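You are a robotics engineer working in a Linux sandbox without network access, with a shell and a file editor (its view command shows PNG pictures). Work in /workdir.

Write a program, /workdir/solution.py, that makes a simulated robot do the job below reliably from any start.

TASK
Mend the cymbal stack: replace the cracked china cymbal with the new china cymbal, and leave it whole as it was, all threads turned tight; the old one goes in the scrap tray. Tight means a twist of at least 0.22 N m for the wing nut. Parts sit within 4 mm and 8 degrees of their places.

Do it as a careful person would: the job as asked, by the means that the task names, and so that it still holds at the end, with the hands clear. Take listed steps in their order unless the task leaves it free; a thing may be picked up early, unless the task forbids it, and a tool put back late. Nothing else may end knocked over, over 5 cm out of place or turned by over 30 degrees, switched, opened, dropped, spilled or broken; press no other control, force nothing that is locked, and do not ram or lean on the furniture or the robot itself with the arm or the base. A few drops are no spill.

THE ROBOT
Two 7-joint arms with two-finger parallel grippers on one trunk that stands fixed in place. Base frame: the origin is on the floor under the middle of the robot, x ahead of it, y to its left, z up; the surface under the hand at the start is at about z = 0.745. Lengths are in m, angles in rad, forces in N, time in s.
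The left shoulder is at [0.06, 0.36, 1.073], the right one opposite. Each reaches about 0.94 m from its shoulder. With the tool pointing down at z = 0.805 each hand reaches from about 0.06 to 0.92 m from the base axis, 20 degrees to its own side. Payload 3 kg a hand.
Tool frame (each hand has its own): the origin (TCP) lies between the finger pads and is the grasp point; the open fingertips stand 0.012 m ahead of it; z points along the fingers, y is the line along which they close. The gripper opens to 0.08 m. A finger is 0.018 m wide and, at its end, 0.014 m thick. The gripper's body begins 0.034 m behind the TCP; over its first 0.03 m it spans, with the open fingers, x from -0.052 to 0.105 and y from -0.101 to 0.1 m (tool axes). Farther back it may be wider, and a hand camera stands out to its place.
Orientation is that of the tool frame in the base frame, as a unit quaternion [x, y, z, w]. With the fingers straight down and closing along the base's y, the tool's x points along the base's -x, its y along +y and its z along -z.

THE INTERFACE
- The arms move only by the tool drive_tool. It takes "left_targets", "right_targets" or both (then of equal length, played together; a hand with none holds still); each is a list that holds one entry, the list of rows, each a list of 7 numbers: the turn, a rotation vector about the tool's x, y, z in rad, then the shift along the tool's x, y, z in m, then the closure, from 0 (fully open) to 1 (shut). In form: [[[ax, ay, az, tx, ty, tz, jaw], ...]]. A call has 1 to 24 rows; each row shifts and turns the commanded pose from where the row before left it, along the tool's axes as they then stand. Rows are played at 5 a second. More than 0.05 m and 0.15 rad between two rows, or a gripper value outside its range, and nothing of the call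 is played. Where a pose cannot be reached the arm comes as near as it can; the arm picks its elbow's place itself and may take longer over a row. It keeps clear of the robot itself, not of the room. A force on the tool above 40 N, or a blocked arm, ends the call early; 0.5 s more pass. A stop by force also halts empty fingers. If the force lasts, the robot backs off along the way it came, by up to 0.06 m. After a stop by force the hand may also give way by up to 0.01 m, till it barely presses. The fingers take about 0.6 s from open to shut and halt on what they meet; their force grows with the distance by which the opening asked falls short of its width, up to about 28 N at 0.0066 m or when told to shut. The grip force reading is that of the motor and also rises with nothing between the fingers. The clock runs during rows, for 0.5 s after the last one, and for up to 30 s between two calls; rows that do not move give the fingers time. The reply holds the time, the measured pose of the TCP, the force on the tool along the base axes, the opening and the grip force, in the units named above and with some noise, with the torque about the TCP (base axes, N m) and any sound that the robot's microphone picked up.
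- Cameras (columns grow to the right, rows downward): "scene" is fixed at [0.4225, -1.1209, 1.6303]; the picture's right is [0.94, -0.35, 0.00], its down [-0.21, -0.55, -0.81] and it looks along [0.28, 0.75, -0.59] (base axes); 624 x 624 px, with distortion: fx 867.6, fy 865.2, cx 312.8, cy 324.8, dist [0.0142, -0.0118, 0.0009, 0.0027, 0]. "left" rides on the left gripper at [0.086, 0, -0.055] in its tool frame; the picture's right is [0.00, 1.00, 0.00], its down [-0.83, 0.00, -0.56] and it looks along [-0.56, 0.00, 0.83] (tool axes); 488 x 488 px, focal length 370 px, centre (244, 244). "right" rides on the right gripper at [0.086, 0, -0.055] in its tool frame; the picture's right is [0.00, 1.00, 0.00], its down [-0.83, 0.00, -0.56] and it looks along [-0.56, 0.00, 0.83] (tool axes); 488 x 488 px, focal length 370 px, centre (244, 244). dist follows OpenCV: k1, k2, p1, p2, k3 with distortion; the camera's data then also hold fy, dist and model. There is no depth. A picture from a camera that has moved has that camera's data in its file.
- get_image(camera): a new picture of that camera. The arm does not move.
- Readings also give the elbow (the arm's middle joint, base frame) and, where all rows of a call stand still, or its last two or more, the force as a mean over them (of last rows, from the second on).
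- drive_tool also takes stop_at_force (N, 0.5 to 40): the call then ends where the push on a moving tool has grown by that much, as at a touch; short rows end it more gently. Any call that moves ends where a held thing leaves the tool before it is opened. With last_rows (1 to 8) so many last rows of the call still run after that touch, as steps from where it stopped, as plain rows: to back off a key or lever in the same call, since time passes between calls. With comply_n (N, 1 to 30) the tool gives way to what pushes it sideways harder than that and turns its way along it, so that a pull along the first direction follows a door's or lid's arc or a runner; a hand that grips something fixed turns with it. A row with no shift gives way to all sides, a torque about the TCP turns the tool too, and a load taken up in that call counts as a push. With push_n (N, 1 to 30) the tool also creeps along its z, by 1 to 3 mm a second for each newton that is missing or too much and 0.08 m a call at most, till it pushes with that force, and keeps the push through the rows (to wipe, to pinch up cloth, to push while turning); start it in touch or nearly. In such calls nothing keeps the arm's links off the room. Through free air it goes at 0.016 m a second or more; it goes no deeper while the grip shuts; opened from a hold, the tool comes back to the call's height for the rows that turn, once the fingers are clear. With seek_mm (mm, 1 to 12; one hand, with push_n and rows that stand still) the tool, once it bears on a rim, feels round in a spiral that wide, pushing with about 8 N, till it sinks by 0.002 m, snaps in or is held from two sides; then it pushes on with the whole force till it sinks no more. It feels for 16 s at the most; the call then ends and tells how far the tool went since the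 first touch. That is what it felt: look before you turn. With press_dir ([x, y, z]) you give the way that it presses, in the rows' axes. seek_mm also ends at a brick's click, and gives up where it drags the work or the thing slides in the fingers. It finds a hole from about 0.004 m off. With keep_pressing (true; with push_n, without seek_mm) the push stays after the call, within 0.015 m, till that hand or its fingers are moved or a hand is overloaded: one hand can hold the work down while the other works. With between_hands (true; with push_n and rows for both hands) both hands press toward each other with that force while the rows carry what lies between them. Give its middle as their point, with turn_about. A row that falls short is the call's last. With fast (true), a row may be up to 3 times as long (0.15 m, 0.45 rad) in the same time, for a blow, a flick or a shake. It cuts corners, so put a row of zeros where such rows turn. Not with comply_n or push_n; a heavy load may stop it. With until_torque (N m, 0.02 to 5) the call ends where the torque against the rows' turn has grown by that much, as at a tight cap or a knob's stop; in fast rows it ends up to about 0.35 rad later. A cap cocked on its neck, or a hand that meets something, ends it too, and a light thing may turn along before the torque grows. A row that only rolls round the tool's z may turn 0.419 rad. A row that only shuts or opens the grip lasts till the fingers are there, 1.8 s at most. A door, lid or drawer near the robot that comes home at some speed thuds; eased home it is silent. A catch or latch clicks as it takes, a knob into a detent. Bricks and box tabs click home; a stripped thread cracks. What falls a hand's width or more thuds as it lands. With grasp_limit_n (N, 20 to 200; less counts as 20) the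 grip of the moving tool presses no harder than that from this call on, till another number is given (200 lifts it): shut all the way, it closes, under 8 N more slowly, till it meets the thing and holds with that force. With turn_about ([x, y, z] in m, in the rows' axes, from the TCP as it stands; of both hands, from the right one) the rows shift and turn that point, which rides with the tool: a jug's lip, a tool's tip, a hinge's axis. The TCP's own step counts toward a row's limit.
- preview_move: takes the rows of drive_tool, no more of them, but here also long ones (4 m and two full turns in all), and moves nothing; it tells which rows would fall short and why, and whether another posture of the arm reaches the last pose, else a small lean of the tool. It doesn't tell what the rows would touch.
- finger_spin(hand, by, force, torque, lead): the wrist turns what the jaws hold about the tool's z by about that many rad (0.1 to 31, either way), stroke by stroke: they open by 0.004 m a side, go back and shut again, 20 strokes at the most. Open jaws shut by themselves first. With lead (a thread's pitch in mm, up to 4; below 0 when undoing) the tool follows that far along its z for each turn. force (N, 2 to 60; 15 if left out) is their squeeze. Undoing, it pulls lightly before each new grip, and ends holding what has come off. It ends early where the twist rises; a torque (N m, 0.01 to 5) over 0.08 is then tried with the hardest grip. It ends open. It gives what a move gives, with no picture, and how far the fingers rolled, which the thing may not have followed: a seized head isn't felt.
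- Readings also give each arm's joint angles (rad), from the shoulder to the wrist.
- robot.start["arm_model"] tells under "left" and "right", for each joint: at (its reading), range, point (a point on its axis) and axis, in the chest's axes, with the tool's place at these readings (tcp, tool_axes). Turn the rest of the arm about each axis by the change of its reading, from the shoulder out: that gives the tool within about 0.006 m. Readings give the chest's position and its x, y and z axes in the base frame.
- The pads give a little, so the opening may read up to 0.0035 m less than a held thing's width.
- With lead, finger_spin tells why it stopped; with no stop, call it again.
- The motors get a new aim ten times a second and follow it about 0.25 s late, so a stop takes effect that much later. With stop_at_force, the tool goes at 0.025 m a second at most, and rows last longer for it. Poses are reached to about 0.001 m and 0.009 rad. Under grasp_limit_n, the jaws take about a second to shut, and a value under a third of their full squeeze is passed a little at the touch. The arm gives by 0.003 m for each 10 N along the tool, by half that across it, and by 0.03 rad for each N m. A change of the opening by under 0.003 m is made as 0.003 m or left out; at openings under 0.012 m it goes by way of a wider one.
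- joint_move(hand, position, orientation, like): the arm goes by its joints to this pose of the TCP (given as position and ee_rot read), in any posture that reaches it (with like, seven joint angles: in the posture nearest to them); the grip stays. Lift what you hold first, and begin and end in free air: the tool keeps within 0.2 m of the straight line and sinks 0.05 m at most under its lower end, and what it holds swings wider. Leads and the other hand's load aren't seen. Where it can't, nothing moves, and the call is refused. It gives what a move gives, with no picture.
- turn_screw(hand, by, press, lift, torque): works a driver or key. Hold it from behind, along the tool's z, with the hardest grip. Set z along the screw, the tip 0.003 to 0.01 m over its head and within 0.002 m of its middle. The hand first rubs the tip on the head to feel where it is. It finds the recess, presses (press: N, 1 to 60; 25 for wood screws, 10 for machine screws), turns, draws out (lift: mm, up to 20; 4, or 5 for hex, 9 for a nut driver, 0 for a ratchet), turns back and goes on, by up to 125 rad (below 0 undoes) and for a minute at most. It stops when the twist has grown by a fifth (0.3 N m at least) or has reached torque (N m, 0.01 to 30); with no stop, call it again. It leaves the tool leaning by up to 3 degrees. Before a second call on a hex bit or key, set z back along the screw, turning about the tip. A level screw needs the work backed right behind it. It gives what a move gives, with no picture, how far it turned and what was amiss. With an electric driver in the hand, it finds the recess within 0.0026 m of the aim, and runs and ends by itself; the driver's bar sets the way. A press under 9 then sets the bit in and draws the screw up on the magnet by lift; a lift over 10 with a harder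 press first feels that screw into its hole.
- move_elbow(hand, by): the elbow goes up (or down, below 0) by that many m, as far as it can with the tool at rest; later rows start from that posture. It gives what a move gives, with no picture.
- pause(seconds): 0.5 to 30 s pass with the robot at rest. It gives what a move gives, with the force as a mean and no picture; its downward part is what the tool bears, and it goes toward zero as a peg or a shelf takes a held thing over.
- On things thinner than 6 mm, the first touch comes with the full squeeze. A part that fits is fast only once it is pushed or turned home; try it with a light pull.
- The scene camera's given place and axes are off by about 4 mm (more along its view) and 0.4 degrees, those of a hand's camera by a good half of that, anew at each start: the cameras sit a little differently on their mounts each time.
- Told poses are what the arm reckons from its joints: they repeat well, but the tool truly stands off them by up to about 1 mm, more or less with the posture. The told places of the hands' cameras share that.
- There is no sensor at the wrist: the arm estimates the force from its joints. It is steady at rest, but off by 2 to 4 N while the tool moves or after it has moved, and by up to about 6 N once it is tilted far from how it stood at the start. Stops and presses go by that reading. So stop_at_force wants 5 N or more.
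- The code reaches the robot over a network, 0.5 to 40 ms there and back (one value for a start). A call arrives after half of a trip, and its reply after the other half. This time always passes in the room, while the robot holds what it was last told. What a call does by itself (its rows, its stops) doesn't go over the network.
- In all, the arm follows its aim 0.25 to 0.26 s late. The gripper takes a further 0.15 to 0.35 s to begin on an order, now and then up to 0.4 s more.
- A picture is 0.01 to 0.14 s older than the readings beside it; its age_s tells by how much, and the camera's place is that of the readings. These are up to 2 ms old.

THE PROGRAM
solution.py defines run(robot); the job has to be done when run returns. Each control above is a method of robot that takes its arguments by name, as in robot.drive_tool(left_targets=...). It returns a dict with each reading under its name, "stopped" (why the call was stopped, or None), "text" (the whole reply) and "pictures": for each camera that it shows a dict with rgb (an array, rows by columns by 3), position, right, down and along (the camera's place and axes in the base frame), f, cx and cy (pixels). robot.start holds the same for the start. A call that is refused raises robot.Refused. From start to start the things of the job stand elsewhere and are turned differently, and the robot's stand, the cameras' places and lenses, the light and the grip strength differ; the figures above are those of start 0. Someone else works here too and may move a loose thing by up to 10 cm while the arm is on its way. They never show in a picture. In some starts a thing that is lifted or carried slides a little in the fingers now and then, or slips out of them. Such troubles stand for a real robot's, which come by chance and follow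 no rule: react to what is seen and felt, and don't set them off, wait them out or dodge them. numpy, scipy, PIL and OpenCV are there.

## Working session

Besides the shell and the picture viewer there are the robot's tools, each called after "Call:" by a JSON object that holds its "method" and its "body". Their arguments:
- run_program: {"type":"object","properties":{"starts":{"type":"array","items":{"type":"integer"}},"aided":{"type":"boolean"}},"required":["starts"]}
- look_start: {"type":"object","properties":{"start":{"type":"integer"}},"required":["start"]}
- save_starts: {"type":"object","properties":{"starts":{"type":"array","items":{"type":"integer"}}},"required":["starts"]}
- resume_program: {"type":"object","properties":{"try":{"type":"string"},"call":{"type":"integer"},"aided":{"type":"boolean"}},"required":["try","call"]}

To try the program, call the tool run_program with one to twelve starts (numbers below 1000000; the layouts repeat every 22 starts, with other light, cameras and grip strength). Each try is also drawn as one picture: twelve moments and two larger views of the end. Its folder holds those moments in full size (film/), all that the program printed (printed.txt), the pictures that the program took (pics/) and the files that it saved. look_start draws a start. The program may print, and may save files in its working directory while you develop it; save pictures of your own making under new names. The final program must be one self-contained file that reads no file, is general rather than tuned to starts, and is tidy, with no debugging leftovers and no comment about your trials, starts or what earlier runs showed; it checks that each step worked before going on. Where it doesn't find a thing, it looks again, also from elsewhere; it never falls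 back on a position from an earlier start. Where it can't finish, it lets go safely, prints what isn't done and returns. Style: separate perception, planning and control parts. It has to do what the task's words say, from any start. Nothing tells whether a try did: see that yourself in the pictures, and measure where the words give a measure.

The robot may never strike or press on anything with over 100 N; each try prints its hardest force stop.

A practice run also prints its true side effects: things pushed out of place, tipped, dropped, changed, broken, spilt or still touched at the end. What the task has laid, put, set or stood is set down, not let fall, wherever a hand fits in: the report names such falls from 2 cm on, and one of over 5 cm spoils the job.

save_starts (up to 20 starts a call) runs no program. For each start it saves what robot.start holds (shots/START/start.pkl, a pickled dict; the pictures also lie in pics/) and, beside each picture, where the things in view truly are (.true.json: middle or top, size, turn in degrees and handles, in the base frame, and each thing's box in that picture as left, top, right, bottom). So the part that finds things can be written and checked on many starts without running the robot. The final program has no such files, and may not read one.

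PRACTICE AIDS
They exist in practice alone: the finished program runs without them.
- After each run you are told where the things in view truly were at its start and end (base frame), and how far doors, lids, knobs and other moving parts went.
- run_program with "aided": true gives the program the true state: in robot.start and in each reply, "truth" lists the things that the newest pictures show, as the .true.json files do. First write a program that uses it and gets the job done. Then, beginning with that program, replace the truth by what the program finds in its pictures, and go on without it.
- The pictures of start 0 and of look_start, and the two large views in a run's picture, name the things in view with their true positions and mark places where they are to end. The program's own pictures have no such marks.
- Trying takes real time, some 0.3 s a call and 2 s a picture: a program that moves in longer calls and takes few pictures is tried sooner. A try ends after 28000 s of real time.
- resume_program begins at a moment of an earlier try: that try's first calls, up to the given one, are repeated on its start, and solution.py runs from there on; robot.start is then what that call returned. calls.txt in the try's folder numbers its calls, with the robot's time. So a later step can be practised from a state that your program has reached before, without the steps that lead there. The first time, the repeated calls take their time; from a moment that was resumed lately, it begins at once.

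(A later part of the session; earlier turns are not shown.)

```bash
        for guess in chain([part.pose], self.hunt(arm, part.name, detect, part.pose.at)):
            pose = recognise(self.look_at(arm, guess.at, 0.08), kind, guess, 0.006, 0.008)
            if pose is not None:
                part.pose = pose
                return

    # -- taking and leaving parts

    def reach_round(self, arm, part, **how):
        """Bring the open fingers round a part, and make sure that it is still there."""
        arm.set_opening(GRIPS[part.kind].opening)
        goal = grip_pose(arm.side, part.kind, part.pose, **how)
        self.travel(arm, Pose(at_height(goal.at, arm.pose.at[2]), goal.axes))
        if not arm.feel_to(goal):
            raise Setback(f'the fingers met something on their way to the {part.name}')
        pose = recognise(arm.look(), part.kind, part.pose, 0.004, 0.002)
        if pose is None:
            raise Setback(f'the {part.name} is not between the fingers')
        part.pose = pose
        arm.settle(grip_pose(arm.side, part.kind, pose, **how))

    def grip(self, arm, part):
        grip = GRIPS[part.kind]
        arm.set_opening(grip.squeeze)
        if abs(arm.opening - grip.width) > 0.004:
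            raise Setback(f'the grip on the {part.name} is not as wide as it should be')

    def lift(self, arm, part):
        """Lift a gripped part straight up till it is clear of what it was on."""
        part.hold = arm.pose.inverse().carrying(part.pose)
        self.held[arm] = part
        clear = max([TABLE_Z + 0.03] + [post[2] for post in (self.tip, self.peg) if gap(post, part.pose.at) < 0.135])
        lifted = arm.feel_to(arm.pose.raised(clear + 0.01 + part.kind.height - part.pose.at[2]), limit=10)
        self.check_hold(arm)
        if not lifted:
            raise Setback(f'the {part.name} does not come free')
        if part in self.stacked:
            self.stacked.remove(part)

    def pick(self, arm, part):
        self.locate(arm, part)
        self.reach_round(arm, part)
        self.grip(arm, part)
        self.lift(arm, part)

    def check_hold(self, arm):
        """See how the held part sits in the fingers now; returns the view with that part left out."""
        part, view = self.held[arm], arm.look()
        pose = recognise(view, part.kind, view.tool.carrying(part.hold), 0.007, 0.007, tilt=0.15)
        if pose is None:
            raise Setback(f'the {part.name} is no longer properly in the fingers')
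        part.pose, part.hold = pose, view.tool.inverse().carrying(pose)
        for radius, bottom, top in part.kind.solids:
            view.mask(pose.world(join([circle(radius, bottom), circle(radius, top)]).points))
        return view

    def release(self, arm):
        part = self.held.pop(arm)
        part.pose = arm.pose.carrying(part.hold)
        arm.set_opening(GRIPS[part.kind].opening)

    def set_down(self, arm, place):
        """Stand the held part on the surface at a place, and see that it stays there."""
        part = self.held[arm]
        top = place + UP * part.kind.height
        self.travel(arm, placing_pose(arm.side, part.kind, part.hold, top + UP * 0.04))
        self.check_hold(arm)
        goal = placing_pose(arm.side, part.kind, part.hold, top - UP * 0.001)
        arm.feel_to(goal.raised(0.008))
        self.check_hold(arm)
        arm.feel_to(placing_pose(arm.side, part.kind, part.hold, top - UP * 0.001), stride=0.002)
        if arm.pose.carrying(part.hold).at[2] > top[2] + 0.012:
            raise Setback(f'something is in the way under the {part.name}')
        self.release(arm)
        pose = recognise(arm.look(), part.kind, upright(part.pose.at, part.pose.yaw), 0.006, 0.006)
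        arm.follow([arm.pose.raised(0.05)])
        if pose is None:
            raise Setback(f'the {part.name} did not stay where it was set down')
        part.pose = pose

    def park(self, arm, part):
        self.pick(arm, part)
        self.set_down(arm, part.parking)

    def scrap(self):
        arm, part = self.right, self.cracked
        self.find_tray()
        self.pick(arm, part)
        self.set_down(arm, self.tray.at - UP * TRAY.height)
        self.find_tray()
        if np.abs(self.tray.local(part.pose.at)[:2]).max() > TRAY.radius - CHINA.radius:
            raise Setback('the cracked china is not inside the tray')

    # -- building up the stack

    def aim_at_rod(self, part):
        """Bring the held part to where the camera sees the rod past it, and measure the rod."""
        arm, kind = self.left, part.kind
        if kind is NUT:
            aside = np.array([0.0, 0.02, 0.005])
        else:
            aside = -outward(arm.side, self.tip) * (kind.radius + 0.025)
        self.travel(arm, placing_pose(arm.side, kind, part.hold, self.tip + UP * (kind.height + 0.013) + aside))
        tip = recognise_rod(self.check_hold(arm), self.tip, 1 + len(self.stacked))
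        if tip is None:
            raise Setback('the rod is not where it was')
        self.tip = tip

    def thread_on(self, part, level):
        """Lower the held part over the rod till its top is at a level over the tip."""
        arm, kind = self.left, part.kind

        def pose_at(height, miss):
            return placing_pose(arm.side, kind, part.hold, self.tip + miss + UP * height)

        self.aim_at_rod(part)
        self.travel(arm, pose_at(kind.height + 0.013, 0))
        arm.feel_to(pose_at(kind.seat + 0.009, 0))
        for miss in [np.zeros(3), *circle(0.0012, 0, count=6).points]:
            self.check_hold(arm)
            arm.settle(pose_at(kind.seat + 0.003, miss))
            entered = max(level, kind.seat - 0.008)
            arm.feel_to(pose_at(entered, miss), stride=0.002, limit=6)
            self.check_hold(arm)
            if part.pose.at[2] - self.tip[2] < entered + 0.0025:
                break
            arm.follow([pose_at(kind.seat + 0.004, miss)])
        else:
            raise Setback(f'the {part.name} does not go over the rod')
        arm.feel_to(arm.pose.raised(self.tip[2] + level - part.pose.at[2]))
        self.release(arm)
        self.stacked.append(part)

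    def put_on(self, part):
        arm = self.left
        if part not in self.stacked:
            self.sight_stack()
            self.pick(arm, part)
            self.thread_on(part, level_in_stack(2 + len(self.stacked)))
        view = self.sight_stack()
        self.note_stacked_poses()
        pose = recognise(view, part.kind, part.pose, 0.004, 0.004, tilt=0.1)
        if pose is None or gap(pose.at, self.tip) > 0.003 or abs(pose.at[2] - part.pose.at[2]) > 0.003:
            self.stacked.remove(part)
            raise Setback(f'the {part.name} does not sit in its place')

    # -- the wing nut

    def regrip_nut(self, yaw, lead):
        """With open fingers, roll back to about a yaw, look at the nut and grip its hub again."""
        arm, nut = self.left, self.nut
        arm.roll(yaw - arm.yaw)
        pose = recognise(arm.look(), NUT, nut.pose, 0.003, 0.002)
        if pose is None:
            raise Setback('the wing nut is not between the fingers')
        nut.pose = pose
        if gap(pose.at, self.tip) > 0.001:
            self.tip = at_height((pose.at + self.tip) / 2, self.tip[2])
        centred = Pose(at_height(self.tip, pose.at[2]), pose.axes)
        arm.settle(grip_pose(arm.side, NUT, centred, yaw - np.pi / 2, lead))
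        self.grip(arm, nut)

    def turn_nut(self, to_yaw, **options):
        arm, nut = self.left, self.nut
        hold = arm.pose.inverse().carrying(nut.pose)
        stop = arm.roll(to_yaw - arm.yaw, PITCH, **options)
        nut.pose = upright(at_height(self.tip, arm.pose.carrying(hold).at[2]), arm.pose.carrying(hold).yaw)
        return stop

    def nut_is_free(self):
        """Pull lightly: a nut that is still on its thread holds the hand back."""
        arm, start = self.left, self.left.pose
        arm.follow([start.raised(0.003)], stride=0.0015)
        free = arm.pose.at[2] - start.at[2] > 0.002
        arm.follow([start])
        return free

    def take_off_nut(self):
        arm, nut = self.left, self.nut
        if nut not in self.stacked:
            return self.park(arm, nut)
        self.locate(arm, nut)
        self.reach_round(arm, nut, lowest_yaw=NUT_YAWS[0])
        self.grip(arm, nut)
        for _ in range(24):
            self.turn_nut(0.0)
            if nut.pose.at[2] - self.tip[2] > NUT_REST - 0.0015 and self.nut_is_free():
                self.lift(arm, nut)
                return self.set_down(arm, nut.parking)
            arm.set_opening(GRIPS[NUT].opening)
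            self.regrip_nut(-np.pi, 0.0)
        raise Setback('the wing nut does not come off')

    def put_on_nut(self):
        arm, nut, lead = self.left, self.nut, -0.45
        seated = level_in_stack(len(STACK))
        if nut in self.stacked:
            self.locate(arm, nut)
            self.reach_round(arm, nut)
        else:
            self.sight_stack()
            self.pick(arm, nut)
            self.thread_on(nut, NUT_REST)
        for _ in range(30):
            self.regrip_nut(wrapped(nut.pose.yaw + lead, NUT_YAWS[1] - np.pi, np.pi), lead)
            near = nut.pose.at[2] - self.tip[2] < seated + 0.0005
            self.turn_nut(-np.pi, stride=0.14 if near else 0.4, until_torque=self.TIGHT + 0.06)
            loaded = arm.twist
            arm.set_opening(GRIPS[NUT].opening)
            if loaded - arm.twist > self.TIGHT:
                arm.follow([arm.pose.raised(0.06)])
                if nut.pose.at[2] - self.tip[2] > seated + 0.002:
                    raise Setback('the wing nut binds before it is down')
                return
        raise Setback('the wing nut does not get tight')

    # -- when things go wrong

    def free_hand(self, arm):
        """Leave whatever the hand holds in a safe place, and draw the hand up."""
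        part = self.held.get(arm)
        if part and part not in self.stacked:
            try:
                self.check_hold(arm)
                self.set_down(arm, part.parking)
            except Setback:
                pass
        if arm in self.held:
            self.release(arm)
        elif arm.closure:
            arm.set_opening(0.08)
        if arm.pose.at[2] < TABLE_Z + 0.17:
            arm.feel_to(Pose(at_height(arm.pose.at, TABLE_Z + 0.17), arm.pose.axes), limit=12)

    def attempt(self, step, times=5):
        """Returns None once the step has worked, else its last setback."""
        last = None
        for _ in range(times):
            try:
                step()
                return None
            except Setback as setback:
                last = setback
                for arm in (self.left, self.right):
                    self.free_hand(arm)
        return last


def run(robot):
    job = Job(robot)
    steps = job.steps()
    for index, (name, step) in enumerate(steps):
        setback = job.attempt(step)
        if setback:
            print(f'Gave up {name}: {setback}. Not done:', ', '.join(name for name, _ in steps[index:]))
            break
    else:
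        print('The stack is mended and the cracked china lies in the scrap tray.')
    for arm in (job.left, job.right):
        job.attempt(partial(job.rest, arm), times=1)
E
python3 - <<'E'
s=open('/workdir/src/p0_head.py').read()
s=s.replace("from functools import cached_property\n","from functools import cached_property, partial\nfrom itertools import chain\n")
open('/workdir/src/p0_head.py','w').write(s)
s=open('/workdir/src/p2_parts.py').read()
a=s.index('def search(');b=s.index('def is_sure')
s=s[:a]+'''def anywhere(places):
    return np.ones(places.shape[:-1], bool)


def within(centre, radius):
    return lambda places: np.linalg.norm((places - centre)[..., :2], axis=-1) < radius


def search(view, kind, heights, allowed, shape=None, count=3):
    """The best match for a kind of part (or a round shape) with its origin near one of the heights, or None."""
    shape, symmetry = shape or kind.outline, kind and kind.symmetry
    yaws = np.arange(12) * symmetry / 12 if symmetry else [0.0]
    found = [c for z in heights for c in candidates(view, shape, z, yaws, allowed, count)]
    found = [pose for _, pose in sorted(found, key=lambda c: -c[0]) if not kind or has_colour(view, kind, pose)]
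    matches = [fit(view, shape, pose, 0.004, 0.006, yaw=0.2 if symmetry else 0, samples=300)
               for pose in found[:2 * count]]
    return max(filter(is_sure, matches), key=lambda match: match.score, default=None)


'''+s[b:]
open('/workdir/src/p2_parts.py','w').write(s)
E
cat > src/z_log.py <<'E'


# ===== development logging (not part of the final program) =====
import time as _time, pickle as _pickle, traceback as _tb
np.set_printoptions(precision=1, suppress=True, linewidth=200)
_L = {'f': None, 'n': 0, 't': 0, 'truth': [], 'T0': _time.time(), 'views': {}, 'job': None, 'notes': []}
def _log(*a):
    if _L['f'] is None: _L['f'] = open('log.txt', 'w')
    print('%4d %6.1f %4d' % (_L['n'], _L['t'], _time.time() - _L['T0']), *a, file=_L['f'], flush=True)
class _Robot:
    def __init__(s, r): s.r = r; s.start = r.start; s.Refused = r.Refused
    def __getattr__(s, name):
        def call(**k):
            rep = getattr(s.r, name)(**k); _L['n'] += 1; _L['t'] = rep.get('time', _L['t'])
            if name == 'get_image':
                _L['truth'] = rep.get('truth', [])
                tr = ['%s%s t%s y%s' % (t['name'].replace('cymbal', '').strip()[:5], [round(v * 1000) for v in t['centre']], t.get('tilt'), t.get('yaw')) for t in _L['truth'] if 'centre' in t and any(w in t['name'] for w in ('felt', 'nut', 'bell', 'china', 'stand'))]
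                _log('PIC', k['camera'], *tr)
            else:
                sd = 'left' if 'left_targets' in k or k.get('hand') == 'left' else 'right'
                ex = [l[:90] for l in rep['text'].split('\n') if not l.startswith(('left_', 'right_', 'chest', 'time', 'left joints', 'right joints', 'stops so')) and l.strip()]
                R = Rotation.from_quat(rep[sd + '_ee_rot']).as_matrix()
                _log('  ', sd[0], len(k.get(sd + '_targets', [[]])[0]), np.array(rep[sd + '_position']) * 1000, 'y%.2f' % yaw_and_lean(R, sd)[0], 'F', rep[sd + '_wrist_force'], 'Mz', rep[sd + '_moment'][2], 'w', rep[sd + '_opening'], rep[sd + '_grasp_force'], {a: b for a, b in k.items() if 'targets' not in a} or '', ex or '')
                if 'heard' in rep['text']: _L['notes'].append('%d:%s' % (_L['n'], [e for e in ex if 'heard' in e]))
            return rep
        return call
def _wrap_fit(f):
    def g(view, shape, guess, *a, **k):
        m = f(view, shape, guess, *a, **k)
        import sys
        who = sys._getframe(1).f_code.co_name
        if who not in ('search', 'find_mount', '<genexpr>', '<listcomp>'):
            _log('      fit', who, m.pose.at * 1000, 'd', (m.pose.at - guess.at) * 1000, 'tilt %.1f yaw %.0f score %.2f seen %.2f' % (np.degrees(m.pose.tilt), np.degrees(m.pose.yaw), m.score, m.seen))
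        return m
    return g
fit = _wrap_fit(fit)
_search = search
def search(view, kind, *a, **k):
    m = _search(view, kind, *a, **k)
    _log('      search', kind and kind.radius, m and (m.pose.at * 1000, round(np.degrees(m.pose.yaw)), round(np.degrees(m.pose.tilt)), round(m.score, 2)))
    return m
_look = Arm.look
def _look2(self):
    v = _look(self); _L['views'][_L['n']] = dict(side=self.side, opening=self.opening, mount=tuple(self.mount), truth=_L['truth'])
    _pickle.dump(_L['views'], open('views.pkl', 'wb'))
    return v
Arm.look = _look2
def _wrap(name):
    f = getattr(Job, name)
    def g(self, *a, **k):
        _log('>>', name, *[x.name for x in a if isinstance(x, Part)])
        return f(self, *a, **k)
    setattr(Job, name, g)
for _n in 'find_stack find_supplies sight_stack locate reach_round lift set_down scrap aim_at_rod thread_on put_on take_off_nut put_on_nut free_hand nut_is_free'.split():
    if hasattr(Job, _n): _wrap(_n)
def _sb(self, *a):
    Exception.__init__(self, *a); _log('!! SETBACK', *a); _L['notes'].append('%d:%s' % (_L['n'], a[0]))
Setback.__init__ = _sb
_run = run
def run(robot):
    try: _run(_Robot(robot))
    except Exception: _log(_tb.format_exc()); print(_tb.format_exc()[-600:])
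    print('calls', _L['n'], 'sim', _L['t'], 'real', int(_time.time() - _L['T0']), str(_L['notes'])[:500])
E
cat > build.sh <<'E'
cd /workdir; cat src/p*.py > final.py
if [ "$1" = final ]; then cp final.py solution.py; else cat final.py src/z_log.py > solution.py; fi
python3 -c "import solution" && wc -l final.py
E
sh build.sh; python3 -m pyflakes final.py 2>&1 | head; cat > /tmp/t11.py <<'E'
import sys; sys.path.insert(0,'/workdir')
from final import *
np.set_printoptions(precision=3,suppress=True)
for side in SIGN:
    a=leaning(side,[.8,.1*SIGN[side],0]);print(a[:,2],a[:,0],yaw_and_lean(a,side),(a@CAMERA.axes)[:,2])
s=Pose(np.array([.785,.145,.82]),leaning('left',[.785,.145]));g=Pose(np.array([.62,0,.81]),leaning('left',[.62,0]))
for p in path('left',s,g,.035,[np.array([.785,.145,.867])]):print(p.at)
print(grip_pose('left',NUT,upright([0,0,0],np.pi/2)).axes)
E
python3 /tmp/t11.py
```

```text
1094 final.py
python3.13: No module named pyflakes
[ 0.54 -0.19 -0.82] [ 0.773 -0.272  0.573] (-3.4794708418300706, array([-0.202, -0.576,  0.   ])) [ 0.012 -0.004 -1.   ]
[ 0.54  0.19 -0.82] [0.773 0.272 0.573] (3.4794708418300715, array([ 0.202, -0.576,  0.   ])) [ 0.012  0.004 -1.   ]
[0.785 0.145 0.912]
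[0.686 0.058 0.912]
[0.62 0.   0.82]
[0.62 0.   0.81]
[[ 0.  1.  0.]
 [ 1. -0.  0.]
 [ 0.  0. -1.]]
```

Call:
{"method": "run_program", "body": {"starts": [0,2], "aided": true}}

```text
start 0: the program ran to its end; ended at 1715 s after 1535 calls; force stops 0; side effects: none; picture: runs/015_start0/film.png
truly, at the start (base frame, m): cymbal felt middle [0.785, 0.095, 0.845], turned -90.0 degrees; new china cymbal middle [0.81, -0.15, 0.796], turned -90.0 degrees; small bell cymbal middle [0.785, 0.095, 0.823], turned -90.0 degrees; wing nut middle [0.785, 0.095, 0.865], turned -90.0 degrees; cracked china cymbal middle [0.785, 0.095, 0.801], turned -90.0 degrees; scrap top [0.865, -0.377, 0.758], turned -90.0 degrees; cymbal kit board middle [0.85, -0.15, 0.783], turned -90.0 degrees; scrap tray middle [0.865, -0.377, 0.766], turned -90.0 degrees; table cymbal stand middle [0.785, 0.095, 0.81], turned -90.0 degrees
truly, at the end (base frame, m): cymbal felt middle [0.773, 0.106, 0.844], turned -140.0 degrees; new china cymbal middle [0.773, 0.107, 0.8], turned -111.0 degrees; small bell cymbal middle [0.772, 0.106, 0.822], turned -142.0 degrees; wing nut middle [0.773, 0.105, 0.864], turned 169.0 degrees; cracked china cymbal middle [0.862, -0.376, 0.773], turned -136.0 degrees; scrap top [0.865, -0.377, 0.758], turned -90.0 degrees; scrap tray middle [0.865, -0.377, 0.766], turned -90.0 degrees; table cymbal stand middle [0.773, 0.105, 0.81], turned -143.0 degrees; cymbal kit board middle [0.85, -0.15, 0.783], turned -90.0 degrees; yellow band t-shirt middle [0.962, 0.358, 0.78], its own corners (two of the hem, then the upper outer ends) [[1.004, 0.385, 0.746], [0.964, 0.348, 0.746], [0.849, 0.385, 0.746], [0.932, 0.394, 0.746]], the middle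 of its top edge [0.93, 0.379, 0.803], 16% lying open
Gave up tightening the wing nut: the wing nut does not get tight. Not done: tightening the wing nut
calls 1535 sim 1715.2 real 2701 ['625:the wing nut does not get tight', '847:the wing nut does not get tight', '1068:the wing nut does not get tight', '1304:the wing nut does not get tight', '1531:the wing nut does not get tight']

start 2: the program ran to its end; ended at 1763 s after 1571 calls; force stops 0; side effects: none; picture: runs/015_start2/film.png
truly, at the start (base frame, m): cymbal felt middle [0.835, 0.195, 0.845], turned -90.0 degrees; new china cymbal middle [0.86, -0.05, 0.796], turned -90.0 degrees; small bell cymbal middle [0.835, 0.195, 0.823], turned -90.0 degrees; wing nut middle [0.835, 0.195, 0.865], turned -90.0 degrees; cracked china cymbal middle [0.835, 0.195, 0.801], turned -90.0 degrees; scrap top [0.915, -0.277, 0.758], turned -90.0 degrees
truly, at the end (base frame, m): cymbal felt middle [0.835, 0.2, 0.844], turned 175.0 degrees; new china cymbal middle [0.834, 0.202, 0.799], turned -152.0 degrees; small bell cymbal middle [0.836, 0.2, 0.822], turned -178.0 degrees; wing nut middle [0.835, 0.2, 0.864], turned 159.0 degrees; cracked china cymbal middle [0.916, -0.278, 0.773], turned -134.0 degrees; scrap top [0.915, -0.278, 0.758], turned -90.0 degrees; table cymbal stand middle [0.835, 0.2, 0.81], turned 179.0 degrees; scrap tray middle [0.915, -0.278, 0.766], turned -90.0 degrees
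Gave up tightening the wing nut: the wing nut does not get tight. Not done: tightening the wing nut
calls 1571 sim 1763.4 real 2701 ['144:the top felt is no longer properly in the fingers', '640:the wing nut does not get tight', '870:the wing nut does not get tight', '1102:the wing nut does not get tight', '1333:the wing nut does not get tight', '1567:the wing nut does not get tight']
```

```bash
cd /workdir; grep -n '>> put_on_nut' runs/015_start0/log.txt | head -2; awk '$1>=385 && $1<=545' runs/015_start0/log.txt | grep -E "until_torque|w 0.05|recognise|SETB" | cut -c1-200 | sed 's/recognise//' | head -90
```

```text
565: 369  474.1  586 >> put_on_nut
875: 627  787.0 1192 >> put_on_nut
 386  499.1  608       fit  [784.3 113.7 899.5] d [-0.3  0.   0.2] tilt 1.6 yaw -179 score 0.70 seen 0.81
 386  499.1  608       fit _rod [783.9  94.2 867.6] d [-0.6  0.7  0. ] tilt 0.0 yaw 0 score 0.58 seen 0.95
 386  499.1  608       fit _rod [783.5  94.2 867.6] d [-0.4 -0.1  0. ] tilt 0.0 yaw 0 score 0.58 seen 1.00
 389  501.2  611       fit  [783.8  94.2 890.6] d [ 0.6 -0.1 -0.5] tilt 1.6 yaw 180 score 0.70 seen 0.81
 393  504.8  620       fit  [783.7  93.8 879.2] d [-0.2  0.1  0.3] tilt 0.4 yaw -180 score 0.68 seen 0.81
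 395  505.7  624       fit  [782.2  95.5 880. ] d [ 0.2 -0.  -0.2] tilt 1.9 yaw -180 score 0.70 seen 0.81
 400  510.1  633       fit  [785.2  94.1 875.7] d [ 0.2 -0.   0.1] tilt 0.7 yaw 180 score 0.71 seen 0.81
 402  512.4  638    l 1 [783.7  94.8 880.4] y0.00 F [-0.8, -0.1, 1.7] Mz -0.15 w 0.0579 0.0  
 403  513.5  639    l 3 [783.5  94.7 880.2] y-0.46 F [0.4, -0.3, 0.3] Mz -0.09 w 0.0579 0.0  
 404  513.5  639       fit  [785.1  93.6 874.7] d [-0.3 -0.4 -2.2] tilt 0.7 yaw -178 score 0.64 seen 1.00
 405  514.4  640    l 2 [784.9  94.9 877.8] y-0.42 F [1.2, 0.1, 0.3] Mz -0.06 w 0.0579 0.0  
 407  517.9  650    l 8 [785.3  94.4 877.3] y-3.14 F [0.3, -0.1, 1.3] Mz -0.01 w 0.0149 28.1 {'until_torque': 0.4} 
 408  519.5  652    l 1 [785.3  94.4 877.3] y-3.14 F [0.3, 0.2, 1.4] Mz 0.0 w 0.0582 0.1  
 409  521.8  654    l 9 [785.3  94.6 877. ] y0.00 F [-0.6, -0.3, 0.6] Mz -0.14 w 0.0582 0.1  
 410  521.8  655       fit  [784.3  94.3 874.9] d [0.  0.5 0.8] tilt 0.0 yaw 25 score 0.65 seen 1.00
 411  522.7  655    l 2 [785.4  94.4 878.1] y-0.01 F [-0.7, -0.2, 0.3] Mz -0.13 w 0.0582 0.2  
 412  523.6  656    l 2 [784.4  94.6 877.3] y-0.01 F [-0.3, 0.0, 0.7] Mz -0.14 w 0.0582 0.0  
 413  524.5  657    l 2 [784.8  94.3 877.6] y-0.01 F [-0.5, -0.7, 0.7] Mz 0.08 w 0.0582 0.0  
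 415  529.7  673    l 9 [785.2  94.2 877.4] y-3.15 F [-0.4, 0.2, 1.6] Mz -0.13 w 0.0147 27.7 {'until_torque': 0.4} 
 416  531.5  676    l 1 [785.2  94.1 877.4] y-3.14 F [-0.7, 0.1, 1.3] Mz -0.12 w 0.0578 0.0  
 417  533.8  677    l 9 [785.4  94.3 877.4] y-0.01 F [0.0, 0.3, 0.3] Mz 0.18 w 0.0578 0.0  
 418  533.8  678       fit  [784.2  94.1 874.6] d [-0.1  0.2  0.1] tilt 0.0 yaw -152 score 0.68 seen 1.00
 419  534.8  678    l 2 [784.6  94.6 877.5] y0.04 F [-0.5, -0.5, 0.4] Mz -0.02 w 0.0578 0.1  
 421  539.0  692    l 9 [785.6  94.2 876.9] y-3.15 F [3.4, -0.8, 1.1] Mz -0.04 w 0.0147 27.9 {'until_torque': 0.4} 
 422  540.8  695    l 1 [784.6  94.4 877. ] y-3.14 F [-0.1, 0.3, 0.8] Mz 0.06 w 0.0579 0.0  
 423  543.1  697    l 9 [784.5  93.9 876.9] y-0.01 F [0.0, -0.6, -0.6] Mz -0.19 w 0.0579 0.0  
 424  543.1  698       fit  [783.9  94.3 873.7] d [-0.4  0.4 -0.3] tilt 0.0 yaw 27 score 0.69 seen 1.00
 425  544.0  698    l 2 [784.8  94.5 876.5] y0.02 F [0.0, -0.3, 0.1] Mz -0.03 w 0.0579 0.0  
 427  547.9  711    l 9 [785.1  94.3 875.9] y-3.15 F [4.4, -4.0, 0.8] Mz 0.0 w 0.0147 28.2 {'until_torque': 0.4} 
 428  550.3  717    l 1 [785.1  94.2 875.9] y-3.15 F [0.5, -0.2, 1.0] Mz -0.01 w 0.0585 0.1  
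 429  552.6  718    l 9 [785.2  94.8 875.8] y0.01 F [-0.3, -0.4, 0.4] Mz 0.06 w 0.0585 0.1  
 430  552.6  719       fit  [784.1  94.4 873.4] d [-0.2  0.5  0.2] tilt 0.0 yaw -152 score 0.69 seen 1.00
 431  553.5  719    l 2 [783.8  94.4 875.7] y0.03 F [0.1, -0.3, 0.0] Mz 0.14 w 0.0585 0.0  
 432  554.4  720    l 2 [785.5  94.8 876.1] y0.04 F [-0.4, -1.0, -0.1] Mz 0.02 w 0.0585 0.0  
 433  555.3  720    l 2 [784.   94.3 875.1] y0.04 F [-0.8, -1.2, 0.5] Mz 0.08 w 0.0585 0.0  
 435  559.1  732    l 9 [785.4  94.1 874.6] y-3.14 F [4.4, -0.2, 0.8] Mz 0.03 w 0.0149 28.0 {'until_torque': 0.4} 
 436  561.2  736    l 1 [785.4  94.  874.6] y-3.15 F [0.4, -0.9, 0.7] Mz -0.02 w 0.0578 0.1  
 437  563.5  738    l 9 [784.3  94.  874.7] y0.01 F [-1.3, -0.8, 0.3] Mz 0.01 w 0.0578 0.1  
 438  563.5  738       fit  [783.8  94.3 872.7] d [-0.5  0.4 -0.2] tilt 0.0 yaw 28 score 0.67 seen 1.00
 439  564.4  739    l 2 [784.8  95.2 875.7] y0.03 F [-0.5, -1.6, 0.1] Mz 0.09 w 0.0578 0.0  
 440  565.3  740    l 2 [784.2  94.1 875.8] y0.04 F [-0.4, -1.2, 0.3] Mz 0.0 w 0.0578 0.0  
 441  566.2  740    l 2 [785.3  95.5 875.6] y0.03 F [-0.7, -1.1, -0.4] Mz 0.0 w 0.0578 0.1  
 443  570.0  753    l 9 [784.6  94.3 875.5] y-3.15 F [-1.4, -3.5, 0.8] Mz 0.01 w 0.0146 28.0 {'until_torque': 0.4} 
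 444  571.3  756    l 1 [785.9  95.  875. ] y-3.14 F [-0.1, -0.7, 0.9] Mz 0.09 w 0.0584 0.1  
 445  573.6  757    l 9 [785.8  95.2 874.5] y-0.01 F [-0.3, 0.4, 1.1] Mz -0.11 w 0.0584 0.1  
 446  573.6  758       fit  [783.8  94.2 872.2] d [-0.5  0.4 -0.2] tilt 0.0 yaw -151 score 0.71 seen 1.00
 447  574.6  759    l 2 [785.1  94.8 875.2] y0.05 F [-0.2, -0.5, 0.8] Mz -0.15 w 0.0584 0.1  
 448  575.5  759    l 2 [783.6  94.  875.1] y0.05 F [-0.1, 0.0, 1.0] Mz 0.05 w 0.0584 0.0  
 449  576.4  760    l 2 [785.   95.  875.2] y0.06 F [-0.3, -0.4, 0.5] Mz -0.04 w 0.0584 0.0  
 451  580.4  774    l 9 [784.7  94.5 874.5] y-3.15 F [-1.2, -3.8, 0.5] Mz 0.07 w 0.0146 28.5 {'until_torque': 0.4} 
 452  582.0  777    l 1 [785.3  95.4 874.5] y-3.15 F [0.1, -0.4, 0.2] Mz 0.2 w 0.058 0.1  
 453  584.3  778    l 9 [785.2  94.9 874.5] y-0.01 F [0.4, -0.5, 1.0] Mz 0.01 w 0.058 0.1  
 454  584.3  779       fit  [783.8  94.3 871.7] d [-0.5  0.4  0.1] tilt 0.0 yaw 28 score 0.70 seen 1.00
 455  585.3  780    l 2 [785.1  94.8 874.3] y0.04 F [0.7, -0.5, 1.0] Mz 0.03 w 0.058 0.0  
 457  589.1  791    l 9 [784.7  94.4 873.7] y-3.14 F [-2.2, -2.1, 1.9] Mz -0.11 w 0.0146 27.5 {'until_torque': 0.4} 
 458  590.7  793    l 1 [784.8  94.5 873.8] y-3.14 F [-0.8, 0.5, 1.9] Mz 0.02 w 0.058 0.1  
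 459  593.0  795    l 9 [785.   94.8 873.7] y0.02 F [-0.3, 0.0, 1.3] Mz -0.05 w 0.058 0.1  
 460  593.0  795       fit  [784.   94.5 870.9] d [-0.3  0.7 -0.1] tilt 0.0 yaw -151 score 0.70 seen 1.00
 461  594.0  796    l 2 [784.3  94.7 873. ] y0.05 F [0.3, -0.1, 0.9] Mz -0.11 w 0.058 0.0  
 462  594.9  797    l 2 [784.1  94.9 874.3] y0.05 F [0.5, -0.1, 0.8] Mz 0.05 w 0.058 0.1  
 463  595.8  797    l 2 [785.1  94.4 874.1] y0.06 F [0.2, -0.2, 1.1] Mz -0.06 w 0.058 0.1  
 465  599.4  809    l 9 [784.6  94.4 873.5] y-3.15 F [0.4, -0.3, 0.5] Mz 0.02 w 0.0147 27.8 {'until_torque': 0.4} 
 466  601.0  812    l 1 [784.6  94.4 873.5] y-3.15 F [0.3, -0.1, 0.8] Mz 0.05 w 0.0581 0.0  
 467  603.3  814    l 9 [785.2  93.9 872.8] y-0.01 F [0.2, 0.7, -0.2] Mz -0.02 w 0.0581 0.0  
 468  603.3  814       fit  [783.8  94.4 870.4] d [-0.5  0.5 -0.1] tilt 0.0 yaw 27 score 0.69 seen 1.00
 469  604.2  815    l 2 [784.6  95.4 873.8] y0.02 F [-0.3, 0.4, -0.1] Mz -0.11 w 0.0581 0.1  
 470  605.1  816    l 2 [785.1  94.  872.7] y0.02 F [-0.3, 0.3, 0.2] Mz -0.14 w 0.0581 0.0  
 471  606.0  816    l 2 [784.6  95.4 873. ] y0.02 F [0.2, -0.1, 0.2] Mz -0.08 w 0.0581 0.0  
 473  610.0  832    l 9 [785.   94.4 872.2] y-3.14 F [-0.9, -1.7, 1.9] Mz -0.08 w 0.0147 27.6 {'until_torque': 0.4} 
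 474  611.2  834    l 1 [785.   94.4 872.2] y-3.14 F [-1.2, -1.2, 1.9] Mz -0.04 w 0.058 0.1  
 475  613.5  836    l 9 [784.9  94.1 872.3] y-0.00 F [0.1, -0.4, 0.2] Mz -0.14 w 0.058 0.0  
 476  613.5  837       fit  [783.5  94.3 869.7] d [-0.9  0.4  0. ] tilt 0.0 yaw -152 score 0.70 seen 1.00
 477  614.4  837    l 2 [784.2  95.6 872. ] y0.04 F [0.1, -0.3, 0.8] Mz -0.13 w 0.058 0.1  
 478  615.3  838    l 2 [785.6  94.1 872.3] y0.04 F [-0.5, 0.1, 0.5] Mz -0.08 w 0.058 0.0  
 479  616.2  839    l 2 [784.6  94.8 873.4] y0.04 F [0.1, -0.1, 0.5] Mz -0.08 w 0.058 0.1  
 481  620.0  852    l 9 [785.   94.5 872.6] y-3.14 F [-0.5, -0.8, -0.1] Mz 0.05 w 0.0147 27.5 {'until_torque': 0.4} 
 482  621.1  855    l 1 [785.   94.7 872.4] y-3.13 F [-0.3, -0.6, -0.2] Mz 0.04 w 0.0578 0.0  
 483  623.4  856    l 9 [784.8  95.  872.5] y0.00 F [-0.4, -0.7, 0.5] Mz -0.02 w 0.0578 0.1  
 484  623.4  857       fit  [783.6  94.3 869.2] d [-0.7  0.4  0.3] tilt 0.0 yaw 29 score 0.70 seen 1.00
 485  624.4  858    l 2 [784.6  94.3 871.5] y0.05 F [-0.7, -0.4, 1.5] Mz -0.01 w 0.0578 0.2  
 486  625.3  858    l 2 [784.6  94.3 871.5] y0.05 F [-0.7, -0.3, 1.5] Mz 0.0 w 0.0578 0.0  
 487  626.2  859    l 2 [784.7  95.3 872.6] y0.06 F [-0.6, -0.4, 0.9] Mz -0.12 w 0.0578 0.0  
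 489  630.0  874    l 9 [784.9  94.4 872. ] y-3.15 F [2.6, -4.9, 0.2] Mz 0.19 w 0.0147 28.3 {'until_torque': 0.4} 
 490  632.2  879    l 1 [784.9  94.6 872. ] y-3.15 F [-0.1, -0.9, 0.1] Mz 0.13 w 0.0581 0.1  
 491  634.5  881    l 9 [784.2  95.2 872.3] y-0.01 F [0.8, -0.7, 0.2] Mz -0.12 w 0.0581 0.1  
 492  634.5  881       fit  [783.6  94.4 868.4] d [-0.7  0.5 -0.2] tilt 0.0 yaw -152 score 0.68 seen 1.00
 493  635.5  882    l 2 [784.9  94.1 870.7] y0.05 F [0.7, -0.3, 1.0] Mz -0.15 w 0.0581 0.1  
 494  636.4  882    l 2 [784.9  93.9 871.8] y0.05 F [0.6, -0.4, 0.1] Mz -0.1 w 0.0581 0.1  
 495  637.3  883    l 2 [784.3  95.4 870.7] y0.05 F [1.0, -1.4, 0.7] Mz -0.11 w 0.0581 0.0  
 497  646.7  919    l 24 [784.8  94.4 870.6] y-3.15 F [4.7, -3.3, 0.8] Mz -0.03 w 0.0147 28.1 {'until_torque': 0.4} 
```

```bash
cd /workdir; for s in 0 2; do awk '$1>=495 && $1<=622' runs/015_start$s/log.txt | grep -A1 -E "until_torque" | grep -v '^--' | cut -c1-150 | sed "s/{'until_torque': 0.4}//" | awk '{$2="";$3="";print}' | head -24; echo; done;  awk '$1>=495 && $1<=560' runs/015_start0/log.txt | grep PIC | cut -c1-330 | awk '{$2="";$3="";print}' | head -7
```

```text
497   l 24 [784.8 94.4 870.6] y-3.15 F [4.7, -3.3, 0.8] Mz -0.03 w 0.0147 28.1
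498   l 1 [784.8 94.4 870.6] y-3.15 F [0.2, -0.9, 0.9] Mz -0.07 w 0.058 0.1
505   l 24 [784.7 94.5 869.6] y-3.14 F [-0.3, -0.8, -1.3] Mz -0.04 w 0.0147 28.1
506   l 1 [784.8 94.5 870. ] y-3.15 F [0.3, -0.7, 0.5] Mz -0.02 w 0.0578 0.0
513   l 24 [784.8 95. 870.9] y-0.16 F [0.7, -0.4, 1.1] Mz -0.15 w 0.0147 27.4 ['stopped in row 3 (left hand): th
514   l 1 [784.8 95. 870.9] y-0.16 F [0.2, -0.5, 1.1] Mz -0.15 w 0.0579 0.0
521   l 23 [784.2 95.3 869.7] y-0.20 F [0.2, 0.2, 1.1] Mz 0.04 w 0.0149 27.7 ['stopped in row 3 (left hand): the
522   l 1 [784.2 95.3 869.8] y-0.20 F [0.7, 0.2, 1.3] Mz 0.01 w 0.0582 0.1
527   l 23 [784.2 95.3 870. ] y-0.23 F [-1.0, -0.5, 1.7] Mz -0.27 w 0.0149 28.0 ['stopped in row 3 (left hand): t
528   l 1 [784.2 95.2 870.1] y-0.23 F [-1.3, -0.9, 1.5] Mz -0.29 w 0.0584 0.0
533   l 23 [784.2 95.3 870. ] y-0.25 F [-0.2, -2.7, -0.1] Mz 0.06 w 0.0149 27.6 ['stopped in row 3 (left hand): t
534   l 1 [784.3 95.3 870.1] y-0.25 F [-1.3, -1.5, 0.0] Mz 0.0 w 0.0582 0.2
541   l 23 [784.5 95.3 869.3] y-0.26 F [-1.3, -0.8, 1.1] Mz -0.05 w 0.0149 28.1 ['stopped in row 3 (left hand): t
542   l 1 [784.5 95.3 869.4] y-0.26 F [-1.2, -0.3, 1.0] Mz -0.18 w 0.0578 0.1
547   l 23 [784.5 95.3 869.6] y-0.27 F [1.4, 0.8, 0.7] Mz 0.18 w 0.0149 28.2 ['stopped in row 3 (left hand): the
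548   l 1 [784.5 95.3 869.7] y-0.27 F [0.6, 0.0, 0.6] Mz 0.08 w 0.0578 0.1
555   l 23 [784.1 95.3 869.6] y-0.27 F [0.5, -0.5, 1.5] Mz -0.11 w 0.0149 28.5 ['stopped in row 3 (left hand): th
556   l 1 [784. 95.1 869.5] y-0.28 F [-0.6, -1.6, 1.5] Mz -0.17 w 0.0584 0.1
563   l 22 [784.6 95.2 869.5] y-0.29 F [-0.7, -1.1, 1.0] Mz -0.05 w 0.0149 28.4 ['stopped in row 3 (left hand): t
564   l 1 [784.6 95. 869.6] y-0.29 F [-0.9, -1.2, 0.9] Mz -0.11 w 0.0584 0.0
571   l 22 [784.6 95.2 869.6] y-0.39 F [-2.0, -0.4, 1.1] Mz 0.12 w 0.0149 28.1 ['stopped in row 3 (left hand): th
572   l 1 [784.6 95.2 869.7] y-0.39 F [-0.2, -1.3, 1.4] Mz 0.04 w 0.0576 0.0
577   l 22 [784.2 95.3 869.8] y-0.40 F [-0.1, -0.9, 1.7] Mz 0.06 w 0.0149 28.3 ['stopped in row 3 (left hand): th
578   l 1 [784.2 95.2 869.7] y-0.40 F [0.2, -1.7, 1.3] Mz -0.01 w 0.0576 0.1

496   l 9 [836. 193.9 872.5] y-3.14 F [5.8, 0.4, 2.4] Mz 0.01 w 0.0146 44.0
497   l 1 [835.5 193.3 872.2] y-3.15 F [2.5, -0.3, 0.6] Mz 0.18 w 0.0586 0.0
503   l 9 [835.3 193.7 872.2] y-3.14 F [2.5, -0.9, 1.7] Mz -0.03 w 0.0146 43.6
504   l 1 [835.3 193.6 872.3] y-3.14 F [2.7, -1.4, 1.6] Mz 0.0 w 0.0578 0.1
511   l 24 [836. 193.7 871.3] y-3.14 F [0.9, 0.2, 1.5] Mz -0.02 w 0.0146 44.0
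512   l 1 [835.8 193.6 871.8] y-3.14 F [1.5, -0.4, 0.7] Mz -0.05 w 0.0583 0.0
519   l 24 [836.2 193.8 871.4] y-3.15 F [5.6, 0.4, 0.8] Mz -0.03 w 0.0146 44.1
520   l 1 [836.2 193.7 871.3] y-3.15 F [1.0, 0.3, 0.7] Mz -0.04 w 0.0578 0.1
526   l 24 [835.7 193.6 870. ] y-3.14 F [1.0, -0.3, 1.4] Mz -0.05 w 0.0146 44.2
527   l 1 [835.6 193.6 870. ] y-3.14 F [1.0, 0.0, 1.1] Mz -0.02 w 0.0583 0.0
534   l 24 [835.8 193.6 870.1] y-2.18 F [2.2, -1.3, 1.6] Mz 0.17 w 0.0146 44.2 ['stopped in row 18 (left hand): th
535   l 1 [835.7 193.7 870.1] y-2.18 F [1.7, -1.4, 1.5] Mz 0.15 w 0.0578 0.0
541   l 24 [835.7 193.8 869.3] y0.60 F [1.2, -2.1, 1.6] Mz -0.04 w 0.0146 44.0 ['stopped in row 5 (left hand): the
542   l 1 [835.7 193.8 869.3] y0.60 F [2.5, -2.1, 1.5] Mz -0.04 w 0.0575 0.0
547   l 24 [835.6 194.1 869.3] y0.53 F [0.0, -0.6, 1.5] Mz 0.16 w 0.0146 43.6 ['stopped in row 3 (left hand): the
548   l 1 [835.6 194.1 869.3] y0.53 F [0.3, -1.1, 1.5] Mz 0.12 w 0.0586 0.1
553   l 24 [835.5 194.3 869.2] y0.51 F [-1.0, 0.0, 1.2] Mz 0.0 w 0.0146 44.1 ['stopped in row 3 (left hand): the t
554   l 1 [835.5 194.4 869.2] y0.51 F [0.8, -0.4, 0.8] Mz -0.02 w 0.0578 0.1
561   l 24 [834.8 194.1 868.6] y0.40 F [0.1, 1.0, 1.5] Mz 0.14 w 0.0146 43.2 ['stopped in row 3 (left hand): the t
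562   l 1 [834.9 194.1 868.7] y0.40 F [1.5, 0.1, 1.3] Mz 0.08 w 0.0575 0.1
567   l 24 [835.5 194.1 869.5] y0.35 F [2.0, -0.2, 0.2] Mz 0.09 w 0.0146 43.8 ['stopped in row 3 (left hand): the
568   l 1 [835.1 194.5 869.2] y0.35 F [1.5, 0.8, 1.0] Mz -0.03 w 0.0583 0.1
573   l 24 [835.3 194.3 869.5] y0.33 F [0.8, 0.4, 1.5] Mz 0.07 w 0.0146 43.9 ['stopped in row 3 (left hand): the t
574   l 1 [835.3 194.4 869.5] y0.33 F [0.9, 0.2, 1.7] Mz 0.03 w 0.0578 0.1

500   PIC left felt[785, 96, 844] t0 y-86.0 new c[783, 96, 800] t0 y-58.0 small[784, 95, 822] t0 y-89.0 wing [785, 95, 865] t0 y-151.0 crack[862, -376, 773] t0 y-136.0 table[785, 95, 810] t0 y-90.0
508   PIC left felt[785, 96, 844] t0 y-87.0 new c[784, 96, 800] t0 y-58.0 small[784, 95, 822] t0 y-89.0 wing [785, 95, 864] t0 y30.0 crack[862, -376, 773] t0 y-136.0 table[785, 95, 810] t0 y-90.0
516   PIC left felt[785, 96, 844] t0 y-87.0 new c[784, 96, 800] t0 y-58.0 small[784, 95, 822] t0 y-89.0 wing [785, 95, 864] t0 y21.0 crack[862, -376, 773] t0 y-136.0 table[785, 95, 810] t0 y-90.0
524   PIC left felt[785, 96, 844] t0 y-88.0 new c[783, 96, 800] t0 y-59.0 small[784, 95, 822] t0 y-90.0 wing [784, 95, 864] t0 y19.0 crack[862, -376, 773] t0 y-136.0 table[784, 95, 810] t0 y-91.0
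530   PIC left felt[785, 96, 844] t0 y-88.0 new c[783, 96, 800] t0 y-59.0 small[784, 95, 822] t0 y-90.0 wing [784, 95, 864] t0 y18.0 crack[862, -376, 773] t0 y-136.0 table[784, 95, 810] t0 y-91.0
536   PIC left felt[785, 96, 844] t0 y-88.0 new c[783, 96, 800] t0 y-59.0 small[784, 95, 822] t0 y-90.0 wing [784, 95, 864] t0 y17.0 crack[862, -376, 773] t0 y-136.0 table[784, 95, 810] t0 y-91.0
544   PIC left felt[785, 96, 844] t0 y-88.0 new c[783, 96, 800] t0 y-59.0 small[784, 95, 822] t0 y-90.0 wing [784, 95, 864] t0 y16.0 crack[862, -376, 773] t0 y-136.0 table[784, 95, 810] t0 y-91.0
```

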